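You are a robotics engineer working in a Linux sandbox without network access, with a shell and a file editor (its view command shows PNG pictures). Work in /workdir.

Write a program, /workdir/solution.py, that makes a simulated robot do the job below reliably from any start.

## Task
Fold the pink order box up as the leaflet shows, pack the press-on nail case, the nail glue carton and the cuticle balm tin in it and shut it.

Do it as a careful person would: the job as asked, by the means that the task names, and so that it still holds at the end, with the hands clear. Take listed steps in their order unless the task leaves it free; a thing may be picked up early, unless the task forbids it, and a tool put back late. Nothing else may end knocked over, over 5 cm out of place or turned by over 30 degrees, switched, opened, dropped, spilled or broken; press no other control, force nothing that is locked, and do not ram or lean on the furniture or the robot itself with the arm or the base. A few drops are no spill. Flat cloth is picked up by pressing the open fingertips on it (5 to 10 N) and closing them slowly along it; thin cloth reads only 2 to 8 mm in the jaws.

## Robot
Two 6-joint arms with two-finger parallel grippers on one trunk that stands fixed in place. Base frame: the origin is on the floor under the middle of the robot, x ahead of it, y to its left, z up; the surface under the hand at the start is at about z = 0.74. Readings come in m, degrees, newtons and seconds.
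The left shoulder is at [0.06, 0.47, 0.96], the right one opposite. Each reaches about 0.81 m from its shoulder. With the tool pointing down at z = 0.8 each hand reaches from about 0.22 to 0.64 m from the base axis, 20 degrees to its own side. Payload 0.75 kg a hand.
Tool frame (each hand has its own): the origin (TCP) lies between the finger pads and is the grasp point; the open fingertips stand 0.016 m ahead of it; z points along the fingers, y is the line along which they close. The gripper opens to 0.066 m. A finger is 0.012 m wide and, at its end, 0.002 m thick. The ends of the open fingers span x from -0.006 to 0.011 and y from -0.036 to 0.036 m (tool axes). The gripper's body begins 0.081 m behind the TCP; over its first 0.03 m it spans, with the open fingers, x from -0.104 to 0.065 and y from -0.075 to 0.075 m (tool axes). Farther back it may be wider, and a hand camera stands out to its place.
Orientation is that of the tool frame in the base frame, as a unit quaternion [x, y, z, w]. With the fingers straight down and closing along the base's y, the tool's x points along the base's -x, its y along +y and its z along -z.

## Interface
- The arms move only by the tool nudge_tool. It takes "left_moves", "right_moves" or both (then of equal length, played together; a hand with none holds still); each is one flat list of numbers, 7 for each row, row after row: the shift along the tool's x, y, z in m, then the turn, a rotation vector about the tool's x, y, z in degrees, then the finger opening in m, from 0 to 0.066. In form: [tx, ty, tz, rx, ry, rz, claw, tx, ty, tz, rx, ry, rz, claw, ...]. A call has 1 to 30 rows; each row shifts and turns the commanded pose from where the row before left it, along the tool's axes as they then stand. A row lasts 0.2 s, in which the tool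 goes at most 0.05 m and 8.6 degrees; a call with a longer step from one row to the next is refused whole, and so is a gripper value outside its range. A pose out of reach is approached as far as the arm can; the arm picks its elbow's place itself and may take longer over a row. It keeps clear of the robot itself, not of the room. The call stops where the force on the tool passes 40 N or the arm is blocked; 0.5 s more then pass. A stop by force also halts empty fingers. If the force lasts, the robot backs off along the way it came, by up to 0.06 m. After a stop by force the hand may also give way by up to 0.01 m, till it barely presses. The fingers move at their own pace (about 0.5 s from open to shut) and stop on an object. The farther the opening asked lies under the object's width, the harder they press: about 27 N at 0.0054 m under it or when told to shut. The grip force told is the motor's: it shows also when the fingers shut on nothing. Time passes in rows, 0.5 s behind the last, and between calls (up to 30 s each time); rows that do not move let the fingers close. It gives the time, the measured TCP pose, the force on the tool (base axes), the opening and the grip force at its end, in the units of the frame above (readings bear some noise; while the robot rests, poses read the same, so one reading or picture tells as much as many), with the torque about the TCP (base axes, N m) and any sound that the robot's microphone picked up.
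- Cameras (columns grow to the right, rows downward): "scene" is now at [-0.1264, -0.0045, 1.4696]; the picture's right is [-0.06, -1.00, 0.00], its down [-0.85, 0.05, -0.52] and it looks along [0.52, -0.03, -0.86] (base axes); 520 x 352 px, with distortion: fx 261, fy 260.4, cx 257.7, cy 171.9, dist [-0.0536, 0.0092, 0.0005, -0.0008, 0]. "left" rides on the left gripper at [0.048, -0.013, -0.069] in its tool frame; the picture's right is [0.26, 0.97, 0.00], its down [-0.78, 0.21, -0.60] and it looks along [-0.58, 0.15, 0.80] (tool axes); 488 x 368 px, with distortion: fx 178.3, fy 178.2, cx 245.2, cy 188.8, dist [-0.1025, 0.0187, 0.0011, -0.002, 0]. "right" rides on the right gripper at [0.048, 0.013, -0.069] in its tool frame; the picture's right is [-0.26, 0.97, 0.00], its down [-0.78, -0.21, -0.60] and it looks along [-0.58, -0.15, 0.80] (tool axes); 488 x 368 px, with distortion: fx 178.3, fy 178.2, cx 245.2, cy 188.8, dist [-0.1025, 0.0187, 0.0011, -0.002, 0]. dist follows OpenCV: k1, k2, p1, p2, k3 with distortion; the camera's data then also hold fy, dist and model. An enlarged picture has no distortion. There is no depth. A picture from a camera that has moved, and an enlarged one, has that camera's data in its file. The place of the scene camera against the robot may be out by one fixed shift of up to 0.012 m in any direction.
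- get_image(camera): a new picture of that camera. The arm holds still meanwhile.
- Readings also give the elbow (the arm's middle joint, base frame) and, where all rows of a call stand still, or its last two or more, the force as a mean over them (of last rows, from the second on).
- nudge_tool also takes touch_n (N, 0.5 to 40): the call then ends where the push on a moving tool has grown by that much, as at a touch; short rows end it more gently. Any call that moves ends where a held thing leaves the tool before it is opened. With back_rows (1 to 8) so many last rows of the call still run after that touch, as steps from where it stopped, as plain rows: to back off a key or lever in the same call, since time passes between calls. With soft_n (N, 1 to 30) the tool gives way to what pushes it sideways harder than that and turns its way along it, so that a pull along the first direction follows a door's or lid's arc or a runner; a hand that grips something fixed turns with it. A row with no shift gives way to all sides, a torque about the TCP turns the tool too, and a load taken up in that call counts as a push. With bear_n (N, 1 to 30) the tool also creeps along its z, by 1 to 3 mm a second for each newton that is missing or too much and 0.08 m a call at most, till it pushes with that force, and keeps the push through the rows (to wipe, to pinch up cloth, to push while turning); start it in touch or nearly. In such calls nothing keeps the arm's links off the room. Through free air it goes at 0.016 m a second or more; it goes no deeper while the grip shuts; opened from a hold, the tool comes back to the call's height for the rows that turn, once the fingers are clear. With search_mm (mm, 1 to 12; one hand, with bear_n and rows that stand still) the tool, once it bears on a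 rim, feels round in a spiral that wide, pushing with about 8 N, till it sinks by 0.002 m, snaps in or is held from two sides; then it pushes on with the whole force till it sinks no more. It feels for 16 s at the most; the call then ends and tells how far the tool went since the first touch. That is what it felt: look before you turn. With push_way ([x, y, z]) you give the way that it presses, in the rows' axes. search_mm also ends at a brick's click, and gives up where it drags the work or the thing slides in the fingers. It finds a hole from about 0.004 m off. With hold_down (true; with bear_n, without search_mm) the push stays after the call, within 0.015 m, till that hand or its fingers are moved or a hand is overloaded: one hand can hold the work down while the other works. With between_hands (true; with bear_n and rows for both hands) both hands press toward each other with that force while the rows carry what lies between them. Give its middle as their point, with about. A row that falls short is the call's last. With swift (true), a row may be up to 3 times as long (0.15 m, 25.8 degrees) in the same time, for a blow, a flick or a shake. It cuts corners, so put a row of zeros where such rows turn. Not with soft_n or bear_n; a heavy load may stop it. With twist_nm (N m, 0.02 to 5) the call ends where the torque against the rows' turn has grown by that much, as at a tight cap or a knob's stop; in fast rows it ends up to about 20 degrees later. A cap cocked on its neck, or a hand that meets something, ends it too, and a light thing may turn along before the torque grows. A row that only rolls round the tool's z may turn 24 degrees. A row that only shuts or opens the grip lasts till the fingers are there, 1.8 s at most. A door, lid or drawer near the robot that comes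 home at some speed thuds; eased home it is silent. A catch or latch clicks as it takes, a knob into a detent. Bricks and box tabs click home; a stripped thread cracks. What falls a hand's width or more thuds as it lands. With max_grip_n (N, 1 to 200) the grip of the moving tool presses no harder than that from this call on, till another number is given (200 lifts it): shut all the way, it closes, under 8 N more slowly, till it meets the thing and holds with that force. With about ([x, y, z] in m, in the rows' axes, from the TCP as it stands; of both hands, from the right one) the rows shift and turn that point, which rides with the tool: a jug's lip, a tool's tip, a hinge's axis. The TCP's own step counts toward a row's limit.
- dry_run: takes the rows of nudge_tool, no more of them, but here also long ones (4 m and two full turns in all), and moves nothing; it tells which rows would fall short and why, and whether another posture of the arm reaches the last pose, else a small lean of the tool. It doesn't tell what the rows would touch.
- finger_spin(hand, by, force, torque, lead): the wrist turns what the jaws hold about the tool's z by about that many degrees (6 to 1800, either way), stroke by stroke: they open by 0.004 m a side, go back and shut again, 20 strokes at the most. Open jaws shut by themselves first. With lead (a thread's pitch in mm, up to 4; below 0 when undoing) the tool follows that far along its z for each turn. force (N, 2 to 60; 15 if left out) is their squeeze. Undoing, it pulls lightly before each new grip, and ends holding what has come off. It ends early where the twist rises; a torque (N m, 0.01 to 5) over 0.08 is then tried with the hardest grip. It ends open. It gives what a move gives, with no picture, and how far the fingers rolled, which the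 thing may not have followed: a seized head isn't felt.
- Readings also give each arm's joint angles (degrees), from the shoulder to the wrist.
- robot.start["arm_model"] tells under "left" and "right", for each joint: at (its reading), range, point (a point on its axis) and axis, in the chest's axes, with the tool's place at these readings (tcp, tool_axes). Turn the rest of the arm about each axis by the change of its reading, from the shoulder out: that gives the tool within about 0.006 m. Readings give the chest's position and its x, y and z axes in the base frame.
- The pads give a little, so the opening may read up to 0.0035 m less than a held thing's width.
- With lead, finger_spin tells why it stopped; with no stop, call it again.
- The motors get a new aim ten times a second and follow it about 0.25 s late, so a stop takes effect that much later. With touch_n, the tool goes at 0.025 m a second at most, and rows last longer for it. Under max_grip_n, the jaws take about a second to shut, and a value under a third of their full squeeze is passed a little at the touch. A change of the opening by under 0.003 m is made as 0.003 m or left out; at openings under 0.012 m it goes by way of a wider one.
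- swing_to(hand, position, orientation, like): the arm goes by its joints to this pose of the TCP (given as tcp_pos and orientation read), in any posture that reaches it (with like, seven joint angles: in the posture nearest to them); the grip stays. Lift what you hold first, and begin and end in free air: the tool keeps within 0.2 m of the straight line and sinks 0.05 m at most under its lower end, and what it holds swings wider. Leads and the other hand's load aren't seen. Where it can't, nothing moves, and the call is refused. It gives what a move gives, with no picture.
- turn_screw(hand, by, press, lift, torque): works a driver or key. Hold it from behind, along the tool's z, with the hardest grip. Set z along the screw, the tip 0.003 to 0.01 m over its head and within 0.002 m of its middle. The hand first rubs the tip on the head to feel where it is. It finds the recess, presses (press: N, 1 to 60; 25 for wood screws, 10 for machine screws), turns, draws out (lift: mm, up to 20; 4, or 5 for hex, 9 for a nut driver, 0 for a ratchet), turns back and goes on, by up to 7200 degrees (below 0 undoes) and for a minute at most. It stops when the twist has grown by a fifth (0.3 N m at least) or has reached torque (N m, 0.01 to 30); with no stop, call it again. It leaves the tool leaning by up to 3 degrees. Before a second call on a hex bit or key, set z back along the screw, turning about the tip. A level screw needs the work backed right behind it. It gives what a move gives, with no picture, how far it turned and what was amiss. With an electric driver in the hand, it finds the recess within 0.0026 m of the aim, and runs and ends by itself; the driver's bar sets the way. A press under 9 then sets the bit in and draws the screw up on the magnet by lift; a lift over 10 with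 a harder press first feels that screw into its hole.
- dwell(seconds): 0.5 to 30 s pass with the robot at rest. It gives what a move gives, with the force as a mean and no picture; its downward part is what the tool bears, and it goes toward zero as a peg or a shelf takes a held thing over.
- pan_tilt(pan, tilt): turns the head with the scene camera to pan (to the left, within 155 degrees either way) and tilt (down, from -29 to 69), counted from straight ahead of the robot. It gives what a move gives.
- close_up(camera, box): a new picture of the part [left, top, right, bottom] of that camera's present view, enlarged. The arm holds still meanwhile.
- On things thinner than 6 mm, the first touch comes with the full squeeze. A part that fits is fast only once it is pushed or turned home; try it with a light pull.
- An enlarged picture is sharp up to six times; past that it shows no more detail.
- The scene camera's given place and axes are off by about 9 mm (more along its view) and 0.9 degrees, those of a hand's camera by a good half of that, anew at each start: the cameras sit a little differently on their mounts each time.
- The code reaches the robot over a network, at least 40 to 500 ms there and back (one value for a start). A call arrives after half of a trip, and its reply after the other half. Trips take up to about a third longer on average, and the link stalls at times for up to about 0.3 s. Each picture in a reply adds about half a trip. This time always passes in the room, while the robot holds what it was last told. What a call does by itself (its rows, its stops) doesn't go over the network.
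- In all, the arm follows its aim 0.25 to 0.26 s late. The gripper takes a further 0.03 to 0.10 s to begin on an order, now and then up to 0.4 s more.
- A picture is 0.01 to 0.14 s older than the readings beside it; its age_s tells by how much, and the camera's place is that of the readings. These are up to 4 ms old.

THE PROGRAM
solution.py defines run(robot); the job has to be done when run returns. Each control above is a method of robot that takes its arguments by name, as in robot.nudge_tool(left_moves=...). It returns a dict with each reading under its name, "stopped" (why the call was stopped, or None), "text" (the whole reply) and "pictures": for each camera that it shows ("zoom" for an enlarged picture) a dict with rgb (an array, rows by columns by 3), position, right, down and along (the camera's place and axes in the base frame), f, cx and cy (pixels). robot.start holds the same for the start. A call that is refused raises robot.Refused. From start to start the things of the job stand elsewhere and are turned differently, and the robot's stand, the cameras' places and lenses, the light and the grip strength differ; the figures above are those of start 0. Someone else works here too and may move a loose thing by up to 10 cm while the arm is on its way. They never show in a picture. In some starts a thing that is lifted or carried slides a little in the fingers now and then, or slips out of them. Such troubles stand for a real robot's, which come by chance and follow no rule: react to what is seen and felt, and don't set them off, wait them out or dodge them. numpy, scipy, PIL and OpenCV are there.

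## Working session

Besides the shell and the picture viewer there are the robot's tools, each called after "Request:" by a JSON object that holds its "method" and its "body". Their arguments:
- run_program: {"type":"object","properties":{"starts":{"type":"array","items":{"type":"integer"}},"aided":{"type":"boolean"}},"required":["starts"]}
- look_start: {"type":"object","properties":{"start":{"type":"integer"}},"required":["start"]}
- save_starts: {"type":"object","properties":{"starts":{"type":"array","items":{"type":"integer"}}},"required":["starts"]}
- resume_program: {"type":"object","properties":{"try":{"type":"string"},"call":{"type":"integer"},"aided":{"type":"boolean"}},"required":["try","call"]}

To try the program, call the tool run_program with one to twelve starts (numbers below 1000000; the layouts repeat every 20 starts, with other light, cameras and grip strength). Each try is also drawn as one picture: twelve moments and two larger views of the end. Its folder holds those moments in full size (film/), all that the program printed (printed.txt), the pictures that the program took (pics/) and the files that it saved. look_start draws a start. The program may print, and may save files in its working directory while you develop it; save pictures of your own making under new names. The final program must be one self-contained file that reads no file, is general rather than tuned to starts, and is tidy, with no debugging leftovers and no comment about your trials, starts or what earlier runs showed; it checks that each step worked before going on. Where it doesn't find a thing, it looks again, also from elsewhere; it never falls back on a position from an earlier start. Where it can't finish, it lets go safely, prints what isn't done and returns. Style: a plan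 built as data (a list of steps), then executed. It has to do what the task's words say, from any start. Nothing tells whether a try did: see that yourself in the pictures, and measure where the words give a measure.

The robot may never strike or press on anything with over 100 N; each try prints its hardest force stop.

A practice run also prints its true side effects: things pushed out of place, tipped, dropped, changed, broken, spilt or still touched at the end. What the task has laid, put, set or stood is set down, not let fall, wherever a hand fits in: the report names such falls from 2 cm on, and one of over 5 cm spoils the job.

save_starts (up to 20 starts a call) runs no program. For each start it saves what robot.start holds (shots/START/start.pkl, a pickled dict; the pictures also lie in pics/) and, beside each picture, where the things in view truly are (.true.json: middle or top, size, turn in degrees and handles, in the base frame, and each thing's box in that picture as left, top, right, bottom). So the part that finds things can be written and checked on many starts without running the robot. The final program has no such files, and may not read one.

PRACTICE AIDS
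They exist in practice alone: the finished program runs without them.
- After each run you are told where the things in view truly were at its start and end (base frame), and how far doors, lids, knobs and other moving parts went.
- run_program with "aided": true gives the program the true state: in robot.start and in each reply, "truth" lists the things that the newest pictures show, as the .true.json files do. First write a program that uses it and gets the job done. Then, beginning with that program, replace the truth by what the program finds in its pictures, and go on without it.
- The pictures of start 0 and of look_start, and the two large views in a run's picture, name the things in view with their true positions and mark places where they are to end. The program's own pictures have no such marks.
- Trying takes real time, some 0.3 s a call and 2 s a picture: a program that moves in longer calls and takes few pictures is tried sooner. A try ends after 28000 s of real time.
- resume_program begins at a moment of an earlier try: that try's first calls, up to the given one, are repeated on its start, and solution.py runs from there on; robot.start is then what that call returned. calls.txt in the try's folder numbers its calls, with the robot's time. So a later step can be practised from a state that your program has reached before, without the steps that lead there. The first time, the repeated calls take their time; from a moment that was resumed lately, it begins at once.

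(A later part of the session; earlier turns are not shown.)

```bash
cd /workdir && wc -l src/* && cat src/65_tasks.py
```

```text
   136 src/10_geometry.py
   185 src/20_arms.py
   119 src/30_box.py
   133 src/40_pictures.py
   112 src/45_room.py
   107 src/50_calibration.py
   168 src/55_tracking.py
    65 src/58_articles.py
   109 src/60_hands.py
   630 src/65_tasks.py
   208 src/70_planning.py
   283 src/80_job.py
    70 src/90_plan.py
  2325 total
# ---------------------------------------------------------------- tasks

PITCHES = (0, 8, -8, 16, -16, 24, -24)
SPINS = np.array([pose(R=rot_z(spin)) for spin in range(0, 360, 30)])


def holds_on_flat(spots):
    """Frames for shut fingers that press on flat card, as an array [spot and lean, spin]."""
    leans = [(0, 0)] + [(heading, lean) for lean in (14, 24, 32, 39) for heading in range(0, 360, 24)]
    return np.array([pose([*spot, CARD], aim(*lean)) for spot in spots for lean in leans])[:, None] @ SPINS


def holds_on_front_wall(leans, spins):
    """Frames for shut fingers that press on the finished front wall from in front."""
    frames = [by_rear_finger(np.r_[x, FRONT_TOP], aim(heading, lean, spin - heading + 90), 0).frame
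              for x in (-30, 0, 30) for lean in leans for heading in range(30, 151, 15) for spin in spins]
    return np.reshape(frames, (-1, len(spins), 4, 4))


class Task:
    """One piece of work. Each of its styles is a tuple of arguments for way and perform, led by a pitch or tilt.

    way lists the key waypoints, from the first in free air to the last. chains names the creases that may change,
    outcome the angles that they should have afterwards, and felt those small ones that the hand can vouch for
    better than a picture. By the allowance the hands may come nearer than usual to the card and to each other."""

    styles, holds, hold_force, chains, outcome = [(pitch,) for pitch in PITCHES], None, 0.0, (), {}
    among_walls, allowance, hold_share, felt = False, 0.0, 0.5, {}

    def __init__(self, name, job):
        self.name, self.job, self.angles = name, job, dict(job.angles)

    def way(self, *style):
        raise NotImplementedError

    def fetch(self, *style):
        """Waypoints in the robot's axes that come before the way."""
        return []

    def entry(self, *style):
        return self.way(*style)[0]

    def perform(self, hand, *style):
        raise NotImplementedError


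class Hinge:
    """A panel that starts out flat, seen in the plane across its crease. The rear finger works on it from outside."""

    STIFFNESS = 4.0  # N mm a degree

    def __init__(self, name, at, heading, length, pitch):
        self.name, self.heading, self.length, self.pitch = name, heading, length, pitch
        self.out, self.at = rot_z(heading)[:, 0], np.array([*at, CARD / 2])

    def along(self, angle):
        return self.out * cos(angle) + UP * sin(angle)

    def resistance(self, angle, lever):
        return self.STIFFNESS * min(angle, 8.4 + 0.4 * angle) / lever * self.along(angle + 90)

    def beside(self):
        """The finger just above the table, outside the edge."""
        return by_rear_finger(self.at + (self.length + 7) * self.out + 1.2 * UP, jaws(self.heading + 180, 2.4, self.pitch), OPEN)

    def on_edge(self, angle, squeeze):
        point = self.at + (self.length + 0.6) * self.along(angle) - 1.2 * self.along(angle + 90)
        push = self.resistance(angle, self.length) - squeeze * self.along(0.7 * angle)
        return by_rear_finger(point, jaws(self.heading + 180, np.interp(angle, [20, 45], [5, 9]), self.pitch), 58.0, push)

    def behind(self, angle, overlap=10.0):
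        """The finger outside the panel, reaching that far below its edge."""
        roll = np.interp(angle, [20, 70], [2.4, 10])
        lean = min(roll + 5.7, 90 - angle)
        edge = self.at + self.length * self.along(angle) - 2 * self.along(angle + 90)
        point = edge - min(overlap, (edge[2] - 1.5) / max(cos(lean), 0.1)) * self.along(90 - lean)
        push = self.resistance(angle, self.length - np.interp(angle, [60, 85], [0, overlap]))
        return by_rear_finger(point, jaws(self.heading + 180, roll, self.pitch), np.interp(angle, [45, 90], [58, 36]),
                              push - np.interp(angle, [30, 60], [4, 1]) * self.along(angle), {self.name: angle})


def side_hinge(side, pitch, y=0.0):
    return Hinge(side + " side", (SIDES[side] * SIDE_X, y), 90 - 90 * SIDES[side], WALL, pitch)


class LiftEdge(Task):
    """Press on a flat panel's cut edge and raise it by friction, until its crease leaves room for a finger under it.

    The very end of a finger slips easily. So the edge is first taken up a little and let go: it stays a millimetre
    above the table, and then bears on the finger's pad. The hold lies in line with the push, or the box would turn."""

    hold_force, TOP, STEP, SQUEEZE, hard_to_see = 16.0, 45, 7.0, 7.0, True

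    def at(self, angle, squeeze, *style):
        """The rear finger on the edge."""
        raise NotImplementedError

    def outward(self, *style):
        return -unit(self.at(0, 0, *style).frame[:3, 1] * [1, 1, 0])

    def way(self, *style):
        out = self.outward(*style)
        beside = aside(self.at(0, 0, *style), 3 * out, opening=OPEN)
        return [aside(beside, 65 * UP), beside, aside(self.at(self.TOP, 0, *style), -16 * out), aside(beside, 75 * UP)]

    @staticmethod
    def touch(hand, flat, out, gap):
        """Land that far beside the edge and close in on it; tells how far from its expected place it was felt."""
        hand.go(aside(flat, gap * out, opening=OPEN, push=-11 * UP), speed=30, rest=2)
        hand.go(flat._replace(push=-3 * UP), speed=30, rest=2)
        hand.go(flat._replace(push=-3 * UP - 6 * out), speed=30, rest=3)
        return -np.clip(hand.miss(flat) @ out, -5, 5) * out - np.clip(hand.miss(flat)[2], -4, 4) * UP

    @staticmethod
    def loosen(hand, flat, out):
        """Tip the hand about its front finger until the rear one has taken the edge up, and let go gently."""
        low, pivot = hand.rear_tip[2], carry(flat.frame, flat.opening / 2 * Y)
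        for roll in steps(2.5, 9, 1):
            tipped = flat._replace(frame=about(pivot - 2 * UP, np.cross(out, UP), roll) @ raised(flat.frame, -2))
            hand.go(tipped._replace(push=-5 * UP - 6 * out), speed=30, rest=1)
            if hand.rear_tip[2] > low + 1.7:
                break
        hand.go(tipped._replace(push=-5 * UP - out), tipped._replace(opening=OPEN, push=-3 * UP), speed=30, rest=2)

    def perform(self, hand, *style):
        out, flat = self.outward(*style), self.at(0, 0, *style)
        hand.go(aside(self.way(*style)[1], 8 * UP), settle=True)
        flat = aside(flat, self.touch(hand, flat, out, 3))
        self.loosen(hand, flat, out)
        shift = flat.frame[:3, 3] + self.touch(hand, flat, out, 0) - self.at(0, 0, *style).frame[:3, 3]

        def at(angle, squeeze):
            waypoint = self.at(angle, squeeze, *style)
            return aside(waypoint, shift, push=waypoint.push)

        if hand.lift(at, self.TOP, self.STEP, self.SQUEEZE):
            hand.rig.dwell(3)
            hand.go(at(0.8 * self.TOP, 2))
            self.felt = self.outcome if self.hard_to_see else {}
        hand.go(aside(at(0.55 * self.TOP, 0), 4 * out, opening=OPEN))


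class LiftSide(LiftEdge):
    def __init__(self, job, side):
        super().__init__(side + " side's edge", job)
        self.side, self.outcome, self.chains = side, {side + " side": 17.0}, [{side + " side": (0, 110)}]
        self.holds = holds_on_flat(np.outer([15, -10, -35, -55], [SIDES[side], 0]))

    def at(self, angle, squeeze, pitch):
        return side_hinge(self.side, pitch).on_edge(angle, squeeze)


class RaiseSide(Task):
    """Push a side well past upright, so that it springs back to upright."""

    styles = [(pitch, y) for pitch in PITCHES for y in (-35, 0, 35)]
    holds, hold_force = holds_on_flat(grid([-30, 0, 30], [-48, -24, 24, 48])), 17.0

    def __init__(self, job, side):
        super().__init__(side + " side", job)
        self.side, ears = side, (side + " front ear", side + " back ear")
        self.chains = [{self.name: (0, 110), ears[0]: (-50, 10)}, {ears[1]: (-50, 10)}]
        self.outcome = {self.name: 89.0, **dict.fromkeys(ears, -16.0)}
        self.first = self.angles[self.name] if self.angles[self.name] > 42 else min(self.angles[self.name], 17)
        self.top = job.overfold(self.name, 150, 90, 160)

    def way(self, *style):
        hinge = side_hinge(self.side, *style)
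        start = hinge.beside() if self.first < 42 else aside(hinge.behind(self.first - 16), NONE)
        sweep = [hinge.behind(angle) for angle in np.linspace(max(self.first, 40), self.top, 4)]
        return [aside(start, 65 * UP), start, *sweep, aside(hinge.behind(72), 55 * UP, angles=self.outcome)]

    def perform(self, hand, *style):
        hinge = side_hinge(self.side, *style)
        hand.go(self.way(*style)[1], settle=True)
        hand.follow([hinge.behind(angle) for angle in steps(self.first, self.top, 10)])
        self.job.overfolded[self.name] = self.top
        hand.rig.dwell(30)
        hand.go(*(aside(hinge.behind(angle), NONE, opening=36.0) for angle in steps(self.top - 10, 72, 10)))


class Twist(Task):
    """Pinch a small panel, turn it well past square, and bring it back to square."""

    def __init__(self, name, job, point, top, wait, posture):
        super().__init__(name, job)
        self.point, self.wait, self.posture = point, wait, posture
        self.top = 90 if self.angles[name] > 90 else job.overfold(name, top, 91, 166)
        self.outcome = {name: 90.0, **posture}

    def heading(self, tilt):
        raise NotImplementedError

    def at(self, angle, tilt, opening=0.0, back=0.0):
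        return pinch({**self.angles, **self.posture, self.name: angle}, self.name, self.point, self.heading(tilt), opening, back)

    def start(self, tilt, back=0.0):
        return pinch(self.angles, self.name, self.point, self.heading(tilt), 28.0, back)

    def way(self, tilt):
        turn = [self.at(angle, tilt) for angle in np.linspace(self.angles[self.name], self.top, 7)]
        return [self.start(tilt, 45), *turn, self.at(90, tilt, 20.0, 45)]

    def perform(self, hand, tilt):
        hand.go(self.start(tilt, 20), settle=True)
        hand.go(self.start(tilt), rest=1)
        hand.take(0.8, 7)
        hand.go(*(self.at(angle, tilt) for angle in steps(self.angles[self.name], self.top, 5.5)), rest=1)
        hand.keep(0.5)
        self.job.overfolded[self.name] = self.top
        hand.rig.dwell(self.wait)
        hand.go(*(self.at(angle, tilt) for angle in steps(self.top, 90, 5.5)), rest=1)
        hand.rig.grip(hand.arm, 20)


class TurnEar(Twist):
    styles = [(0,)]
    holds, hold_force = holds_on_flat(np.vstack([grid([-50, 0, 50], [-145, -35, 35, 150]), [(0, -95), (0, 95)]])), 12.0

    def __init__(self, job, side, end):
        self.sign, wall = SIDES[side], side + " side"
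        point = (self.sign * (SIDE_X + 33), (EAR_Y + 40) * (1 if end == "back" else -1))
        super().__init__(f"{side} {end} ear", job, point, 157, 10, {wall: min(job.angles[wall], 89.0)})
        self.chains = [{wall: (75, 100), self.name: (-50, 125)}]

    def heading(self, tilt):
        return 90 + 90 * self.sign


class TurnWing(Twist):
    styles, allowance = [(27,), (33,)], 15.0
    holds, hold_force = holds_on_flat(grid([-40, 0, 40], [-25, 0, 20])), 12.0

    def __init__(self, job, side):
        self.sign = SIDES[side]
        super().__init__(side + " wing", job, (self.sign * (WING_X + 31), 206), 153, 30, {})
        self.chains = [LID_CHAIN, {self.name: (-20, 125)}]

    def heading(self, tilt):
        return -90 - self.sign * tilt


LID_CHAIN = {"back": (-3, 95), "lid": (-3, 100)}


def front_rows(rows, pitch):
    """Waypoints from rows of the rear fingertip's y and z, the roll, the opening and the push along y and z."""
    return [by_rear_finger(np.array([0, y, z]), jaws(90, roll, pitch), opening, np.array([0, *(push or (0, 0))], float))
            for y, z, roll, opening, *push in rows]


class LiftFront(LiftEdge):
    holds, TOP, STEP, SQUEEZE = holds_on_flat(grid([-10, 0, 10], [-10, 10, 30])), 38, 3.5, 6.0
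    chains, outcome = [{"front": (0, 70), "top": (0, 70)}], {"front": 9.0, "top": 5.0, "inner": 3.0}

    def at(self, angle, squeeze, pitch):
        return Hinge("front", (0, -WALL_Y), -90, -WALL_Y - INNER_EDGE_Y, pitch).on_edge(angle, squeeze)


class RaiseFront(Task):
    """Push the front wall up from under the inner wall's edge, and go on to crease the wall top.

    Of its two creases only the weaker would give, so the finger works close beside the one that is wanted."""

    holds, hold_force, ROLL, LEVER = holds_on_flat(grid([-20, 0, 20], [0, 20, 34])), 17.0, 30.0, 9.0
    chains, outcome = [{"front": (10, 92), "top": (0, 100)}], {"front": 51.0, "top": 60.0, "inner": 3.0}

    def under(self, front, pitch, load=1.0):
        shape = {"front": front, "top": self.angles["top"] + 4 * load, "inner": self.angles["inner"] + 3 * load}
        slope, edge = sum(shape.values()), on_panel(shape, "inner", 0, INNER_EDGE_Y - 0.5, 0)
        lean, room = min(self.ROLL + 5.7, 90 - slope), on_panel(self.angles, "inner", 0, INNER_EDGE_Y, 0)[2] - 2.5
        overlap = np.interp(slope, [58, 85], [min(room / cos(self.ROLL + 5.7), 30), INNER_Y - INNER_EDGE_Y - self.LEVER])
        point, arm = edge + overlap * np.array([0, sin(lean), -cos(lean)]), edge - [0, -WALL_Y, CARD / 2]
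        return by_rear_finger(point, jaws(90, self.ROLL, pitch), 60.0, 1.6 * load * unit(np.cross(arm, X)), shape)

    def over(self, top, pitch):
        shape = {"front": 90.5, "top": top, "inner": self.angles["inner"] + 8}
        _, inward, normal = panel_poses(shape)["inner"][:3, :3].T
        push = np.interp(top - self.angles["top"], [4, 16], [0.25, 1]) * (8 * normal - 2 * inward)
        return by_rear_finger(on_panel(shape, "inner", 0, INNER_Y - self.LEVER, -0.5), jaws(90, self.ROLL, pitch), 60.0, push, shape)

    def way(self, pitch):
        start = aside(self.under(self.angles["front"], pitch, 0), [0, -10, 1], angles={})
        rise = [self.under(front, pitch) for front in np.linspace(self.angles["front"], 90, 4)[1:]]
        return [aside(start, [0, -16, 60]), start, *rise, self.over(100, pitch), aside(self.over(20, pitch), [0, -45, 45], angles=self.outcome)]

    def perform(self, hand, pitch):
        first = self.angles["front"]
        hand.go(aside(self.way(pitch)[1], -10 * Y), self.way(pitch)[1], settle=True)
        hand.follow([self.under(first, pitch, 0), *(self.under(front, pitch) for front in steps(first + 4, 86, 7))], most=5)
        hand.rig.settle(hand.arm)
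        hand.follow([self.over(top, pitch) for top in steps(self.angles["top"] + 4, 110, 12)], most=6)
        hand.rig.dwell(20)
        hand.go(*(aside(self.over(top, pitch), NONE) for top in (80, 55)), aside(self.over(20, pitch), [0, -20, 10]), speed=40)


class BuildFront(Task):
    """Raise the front wall, roll the inner wall over the ears, pinch it at its foot and press its tabs home."""
< truncated lines 314-352 >
... speed=30, rest=2)
            hand.go(*front_rows([(-68.1, 4, 0, opening, 0, -2) for opening in (26, 21, 17, 13)], pitch), speed=12, rest=2)
            hand.rig.grip(hand.arm, 0, max_grip_n=16)
            if hand.rig.grip(hand.arm, 0, max_grip_n=200) < 10:
                hand.rig.grip(hand.arm, 20)
                if hand.arm.squeeze < 2 or hand.rig.clicks:
                    return
        raise Trouble("the inner wall did not stay down")

    def draw_down(self, hand, pitch):
        """A light pinch keeps the tabs over their slots and draws them in; tells where the wall's outer face was felt."""
        low = front_rows([(-68.1, 4, 0, 13)], pitch)[0]
        hand.go(aside(low, 10 * UP, opening=20.0), speed=30, rest=2)
        hand.rig.grip(hand.arm, self.LIGHT_PINCH)
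        hand.go(low._replace(opening=self.LIGHT_PINCH, push=-13 * UP), speed=20, rest=4)
        face = hand.rear_tip[1]
        hand.go(low._replace(opening=self.LIGHT_PINCH), aside(low, 4 * UP, opening=20.0), rest=3)
        return face

    @staticmethod
    def press(hand, pitch, face):
        hand.go(*front_rows([(face - 5, 12, 0, 20), (face - 5, 68, 0, 20)], pitch))
        for inward in (5.5, 7.5):
            on_top = front_rows([(face + inward, 50, 0, 0)], pitch)[0]
            hand.go(aside(on_top, 16 * UP), rest=3)
            hand.go(aside(on_top, 9 * UP), settle=True)
            for force in (5, 11, 17):
                hand.go(on_top._replace(push=-force * UP), speed=30, rest=3)
            hand.go(on_top, aside(on_top, 20 * UP))
            if hand.rig.clicks:
                break


def lid_shape(turn, rest):
    """How back wall, lid and flap share a turn of the flap's edge, starting from their angles at rest."""
    shares = {"back": 0.535, "lid": 0.385, "flap": 0.08}
    first = sum(rest[name] for name in shares)
    return {name: share * turn + np.clip(1 - (turn - first) / 70, 0, 1) * (rest[name] - share * first) for name, share in shares.items()}


class LiftLid(LiftEdge):
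    styles, TOP, STEP, SQUEEZE = [(pitch, x) for pitch in PITCHES for x in (-35, 0, 35)], 44, 4.0, 4.5
    holds, outcome = holds_on_flat(grid([-15, 15], [-20, 10, 40])), {"back": 2.0, "lid": 7.0}
    chains, hard_to_see = [LID_CHAIN, {"flap": (-5, 30)}], False

    def at(self, turn, squeeze, pitch, x):
        shape = lid_shape(turn, dict.fromkeys(self.angles, 0.0))
        edge = on_panel(shape, "flap", x, EDGE_Y + 0.6, 0.3)
        chord = unit(edge - [x, WALL_Y, CARD / 2])
        return by_rear_finger(edge, jaws(-90, 5, pitch), 58.0, min(0.02 * turn, 0.5) * np.cross(X, chord) - squeeze * chord, shape)


class RaiseLid(Task):
    """Push the lid over the box from under the flap's edge, until it stays up by itself."""

    styles = LiftLid.styles
    holds, hold_force = holds_on_front_wall((32, 38, 45), (-135, -112, -90, -68, -45, 45, 68, 90, 112, 135)), 9.0
    chains, outcome, TOP = LiftLid.chains, {"back": 26.0, "lid": 26.0, "flap": 1.0}, 126

    def at(self, turn, pitch, x):
        shape = lid_shape(turn, self.angles)
        edge = on_panel(shape, "flap", x, EDGE_Y + 0.6, 0.3)
        chord, roll = unit(edge - [x, WALL_Y, CARD / 2]), np.interp(turn, [15, 70], [26, 2.4])
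        lean = min(roll + 5.7, 90 - turn)
        point = edge - min(24, (edge[2] - 2.5) / max(cos(lean), 0.1)) * np.array([0, sin(lean), cos(lean)])
        push = np.interp(turn, [0, 140], [0.3, 1.3]) * np.cross(X, chord) - np.interp(turn, [60, 80], [1.2, 0]) * chord
        return by_rear_finger(point, jaws(-90, roll, pitch), 62.0, push, shape)

    def way(self, *style):
        first = sum(self.angles[name] for name in self.outcome)
        sweep = [self.at(turn, *style) for turn in np.linspace(first, self.TOP, 6)]
        return [aside(sweep[0], [0, 25, 60]), aside(sweep[0], [0, 14, 2]), *sweep[1:],
                aside(self.at(42, *style), [0, 24, 55], angles=self.outcome)]

    def perform(self, hand, *style):
        first = sum(self.angles[name] for name in self.outcome)
        hand.go(self.way(*style)[1], settle=True)
        hand.go(self.at(first, *style), speed=30, rest=1)
        hand.go(*(self.at(turn, *style) for turn in steps(first, self.TOP, 4)))
        hand.rig.dwell(20)
        hand.go(*(aside(self.at(turn, *style), NONE) for turn in steps(self.TOP - 8, 42, 9)), aside(self.at(42, *style), 20 * Y), speed=90)


class StandLid(Task):
    """Pinch the flap, pull the lid's crease straight and draw the back wall upright.

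    Only if the back wall leads will the wings pass over the ears when the lid is shut."""

    styles, chains, outcome = LiftLid.styles, LiftLid.chains, {"back": 44.0, "lid": 17.0}
    holds, hold_force, PULL = holds_on_flat(grid([-40, 0, 40], [5, 25, 42])), 15.0, 5.0

    def course(self):
        """The stages, each with the angles of back wall, lid and flap and the seconds to stay there."""
        flap = self.angles["flap"]
        return [(self.angles["back"], 8, flap, 8), (86, 17, flap, 25), (46, 14, flap, 1)]

    def at(self, shape, pull, pitch, x, opening=0.0, back=0.0):
        angles = {**self.angles, **dict(zip(("back", "lid", "flap"), shape))}
        grip = pinch(angles, "flap", (x, FLAP_Y + 22), pitch - 90, opening, back)
        return grip._replace(push=pull * panel_poses(angles)["lid"][:3, 1])

    def stages(self, step, *style):
        shapes = np.array([[self.angles[name] for name in ("back", "lid", "flap")]] + [stage[:3] for stage in self.course()])
        return [[self.at(first + t * (last - first), self.PULL, *style) for t in steps(0, 1, step)[1:]] for first, last in zip(shapes, shapes[1:])]

    def way(self, *style):
        first, last = [self.angles[name] for name in ("back", "lid", "flap")], self.course()[-1]
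        return [self.at(first, 0, *style, 30.0, 50), self.at(first, 0, *style, 30.0), *sum(self.stages(0.34, *style), []),
                self.at(last, 0, *style, 30.0, 45)]

    def perform(self, hand, *style):
        hand.go(self.way(*style)[1], settle=True)
        hand.take(0.8, 7)
        for waypoints, (*_, wait) in zip(self.stages(0.2, *style), self.course()):
            hand.go(*waypoints, rest=1)
            hand.keep(0.5)
            hand.rig.dwell(wait)
        hand.go(aside(waypoints[-1], NONE), rest=1)
        hand.rig.grip(hand.arm, 30)


class BendFlap(StandLid):
    """Crease the flap only so far that it will spring against the front wall and keep the lid shut."""

    chains, outcome, PULL = [LID_CHAIN, {"flap": (-5, 110)}], {"back": 38.0, "lid": 15.0, "flap": 56.0}, 4.0

    def course(self):
        wanted = self.outcome["flap"]
        return [(32, 8, 105, 3) if self.angles["flap"] < wanted - 6 else (36, 8, wanted - 4, 8), (42, 12, wanted, 1)]


class BendFlapAgain(BendFlap):
    """The same after the lid has failed to shut. The floor is covered by then, so the box is held down by the tin."""

    holds, hold_force = raised(holds_on_flat([TIN.slot[:2]]), ARTICLE_HEIGHT), 13.0


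class Pack(Task):
    """Take an article by its long sides and set it down in its place on the floor of the box."""

    among_walls, GRIP, CARRY_Z = True, 8.0, 66.0

    def __init__(self, job, article):
        super().__init__(article.name, job)
        self.article, self.found = article, job.found[article.name]
        turns = range(0, 180, 30) if article.length == article.width else [0]
        self.styles = [(pitch, turn, end) for pitch in (0, 12, -12, 22, -22, 30, -30) for turn in turns for end in (0, 180)]

    def grasp(self, place, floor, pitch, play):
        R = jaws(place[2] + 90, 0, pitch)
        return Waypoint(pose([*place[:2], floor + 4 + 5 * abs(sin(pitch))] + 4 * R[:, 2] * [1, 1, 0], R), min(OPEN, self.article.width + play))

    def fetch(self, pitch, turn, end):
        play = 12 if self.job.contains(self.found.place) else 22
        grasp = self.grasp(self.found.place + [0, 0, turn], TABLE_Z + self.found.floor, pitch, play)
        return [aside(grasp, (self.CARRY_Z - self.found.floor) * UP), grasp]

    def way(self, pitch, turn, end):
        entry, put = (self.grasp(np.add(place, [0, 0, end]), CARD, pitch, 8) for place in (self.article.entry, self.article.slot))
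        return [aside(entry, self.CARRY_Z * UP), aside(entry, 8 * UP), put, aside(put, self.CARRY_Z * UP)]

    def pick_up(self, *style):
        return [w._replace(frame=inverse(self.job.box) @ w.frame) for w in self.fetch(*style)]

    def entry(self, *style):
        return self.pick_up(*style)[0]

    @staticmethod
    def descend(hand, waypoint, tolerance):
        hand.go(waypoint, speed=40, rest=2)
        if hand.miss(waypoint)[2] < -tolerance:
            raise Trouble("something is in the way")

    def bring(self, hand, above, low, put):
        """Up from where the hand is, over, and down until the article stands."""
        here, least = inverse(self.job.box) @ hand.arm.target @ inverse(FLIPS[hand.flip]), hand.arm.gap - 5
        hand.go(Waypoint(raised(here, above.frame[2, 3] - here[2, 3]), 0.0), speed=80)
        hand.keep(least)
        hand.hop(above._replace(opening=0.0), grid([-0.5, 0.5], [-0.5, 0.5], [1]) * [self.article.length, self.article.width, 22])
        hand.rig.settle(hand.arm)
        hand.keep(least)
        self.descend(hand, low._replace(opening=0.0), 7)
        hand.go(aside(put, 6 * UP, opening=0.0), speed=20, settle=True)
        hand.keep(least)
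        self.descend(hand, aside(put, -1 * UP, opening=0.0, push=-1.5 * UP), 10)
        hand.go(aside(put, -1 * UP), rest=4)
        hand.rig.grip(hand.arm, put.opening, max_grip_n=200)

    def perform(self, hand, *style):
        over, grasp = self.pick_up(*style)
        now = self.job.locate(self.article, hidden=True)
        if now.score > 0.45 and np.linalg.norm(now.place[:2] - self.found.place[:2]) > 6:
            raise Trouble("it has been moved")
        hand.go(aside(grasp, 22 * UP), settle=True)
        self.descend(hand, grasp, 6)
        hand.rig.settle(hand.arm)
        hand.take(12, self.article.width + 6, self.GRIP)
        try:
            self.bring(hand, *self.way(*style)[:3])
        except Trouble:
            if hand.arm.gap > 12:
                self.bring(hand, over, aside(grasp, 8 * UP), grasp)
            raise


class ShutLid(Task):
    """Push the lid over with the rear finger, bend the flap in with the front one, and ease the lid home."""

    TUCK = [(149, 58), (151, 66), (152, 75), (153, 85), (154, 95), (155, 105), (157, 110), (159, 112), (162, 112), (165.5, 111)]
    LOWER = [(167, -8, 0.5), (169, 0, 0.5), (172, 6, 0.5), (175, 10, 0.5)]
    styles, allowance = [(pitch, x) for pitch in PITCHES[:5] for x in (-25, 0, 25)], 8.0
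    hold_force, hold_share = 13.0, 0.1
    chains, outcome = [LID_CHAIN, {"flap": (-20, 110)}], {"back": 89.0, "lid": 90.0, "flap": 89.0}

    @cached_property
    def holds(self):
        """Those that lie low enough for the flap's edge to pass, with their tips across the wall's creases, where they cannot catch."""
        holds = holds_on_front_wall((45, 51, 57), np.arange(0, 360, 22.5)).reshape(-1, 4, 4)
        edge = grid(steps(-72, 72, 3), [EDGE_Y], [0])
        swept = np.vstack([carry(panel_poses(self.shape(*row))["flap"], edge) for row in [(143, 55), (146, 55), *self.TUCK[:4]]])
        return holds[(hand_gap(holds @ FLIPS[0], swept, 0) > -2) & (np.abs(holds[:, 0, 1]) > 0.8), None]

    @staticmethod
    def shape(turn, flap):
        back = np.interp(turn, [0, 110, 130, 145, 180], [0, 70, 82, 87, 88])
        return {"back": back, "lid": turn - back, "flap": flap}

    def over(self, turn, pitch, x):
        """The front finger rises early, to pass over the flap's edge."""
        shape, roll = self.shape(turn, self.angles["flap"]), np.interp(turn, [20, 40, 70, 92, 124, 138, 147], [30, 14, 2.4, 2.4, 26, 30, 22])
        lean = min(roll + 5.7, 90 - turn)
        edge = on_panel(shape, "lid", x, FLAP_Y + 0.5, -0.5)
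        point = edge - min(np.interp(turn, [124, 144], [24, 50]), edge[2] - 3) * np.array([0, sin(lean), cos(lean)])
        return by_rear_finger(point, jaws(-90, roll, pitch), OPEN, np.interp(turn, [60, 140], [0, 1]) * panel_poses(shape)["lid"][:3, 2], shape)

    def tuck(self, turn, flap, pitch, x):
        shape = self.shape(turn, flap)
        on_lid = on_panel(shape, "lid", x, FLAP_Y - 49.5, -0.5)
        span = on_panel(shape, "flap", x, FLAP_Y + 27, -0.5) - on_lid
        R = jaws(-90, heading_of([-span[1], span[2]]), pitch)
        return by_rear_finger(on_lid, R, min(OPEN, np.linalg.norm(span) - 1.2), 0.074 * max(flap - 58, 0) * Y, shape)

    def lower(self, turn, roll, force, pitch, x):
        shape = self.shape(turn, 95)
        return by_rear_finger(on_panel(shape, "lid", x, FLAP_Y - 49.5, -0.5), jaws(-90, roll, pitch), 60.0, -force * UP, shape)

    def way(self, *style):
        first = min(self.angles["back"] + self.angles["lid"], 120)
        start, end = self.over(first, *style), self.lower(180, 10, 0, *style)
        rise = [self.over(turn, *style) for turn in np.linspace(first, 147, 8)[1:]]
        return [aside(start, [0, 20, 70], angles={}), aside(start, 16 * Y, angles={}), *rise,
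                *(self.tuck(*row, *style) for row in self.TUCK[::3]), end, aside(end, 45 * UP)]

    @staticmethod
    def ease(hand, waypoints, each):
        for first in range(0, len(waypoints), each):
            *_, last = part = waypoints[first:first + each]
            hand.go(*part, speed=40, rest=1)
            if hand.miss(last) @ panel_poses(last.angles)["lid"][:3, 2] > 9:
                raise Trouble("it jams")

    def press_home(self, hand, turn, *style):
        for force in steps(-0.5, 7, 0.75):
            home = self.lower(turn, 10, force, *style)
            self.ease(hand, [home], 1)
            if hand.miss(home)[2] > -0.8:
                break
        hand.rig.dwell(30)

    def perform(self, hand, *style):
        first = min(self.angles["back"] + self.angles["lid"], 120)
        hand.go(self.way(*style)[1], settle=True)
        self.ease(hand, [self.over(turn, *style) for turn in steps(first, 147, 4)], 3)
        tucks = [self.tuck(*row, *style) for row in self.TUCK]
        self.ease(hand, tucks, 2)
        hand.go(aside(tucks[-1], -3 * Y, opening=tucks[-1].opening + 6, push=-UP), speed=30)
        self.ease(hand, [self.lower(*row, *style) for row in self.LOWER], 1)
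        self.press_home(hand, 179, *style)


class PressLid(ShutLid):
    """Press down a lid that stands ajar with its flap inside."""

    holds = None

    def way(self, *style):
        end = self.lower(180, 10, 0, *style)
        return [aside(end, 70 * UP, angles={}), end, aside(end, 45 * UP)]

    def perform(self, hand, *style):
        first = self.angles["back"] + self.angles["lid"]
        hand.go(self.lower(first - 8, 10, 0, *style), settle=True)
        self.ease(hand, [self.lower(turn, 10, 0.5, *style) for turn in steps(first - 4, 176, 4)], 1)
        self.press_home(hand, 180 + min(self.job.attempts[self.name], 2), *style)
```

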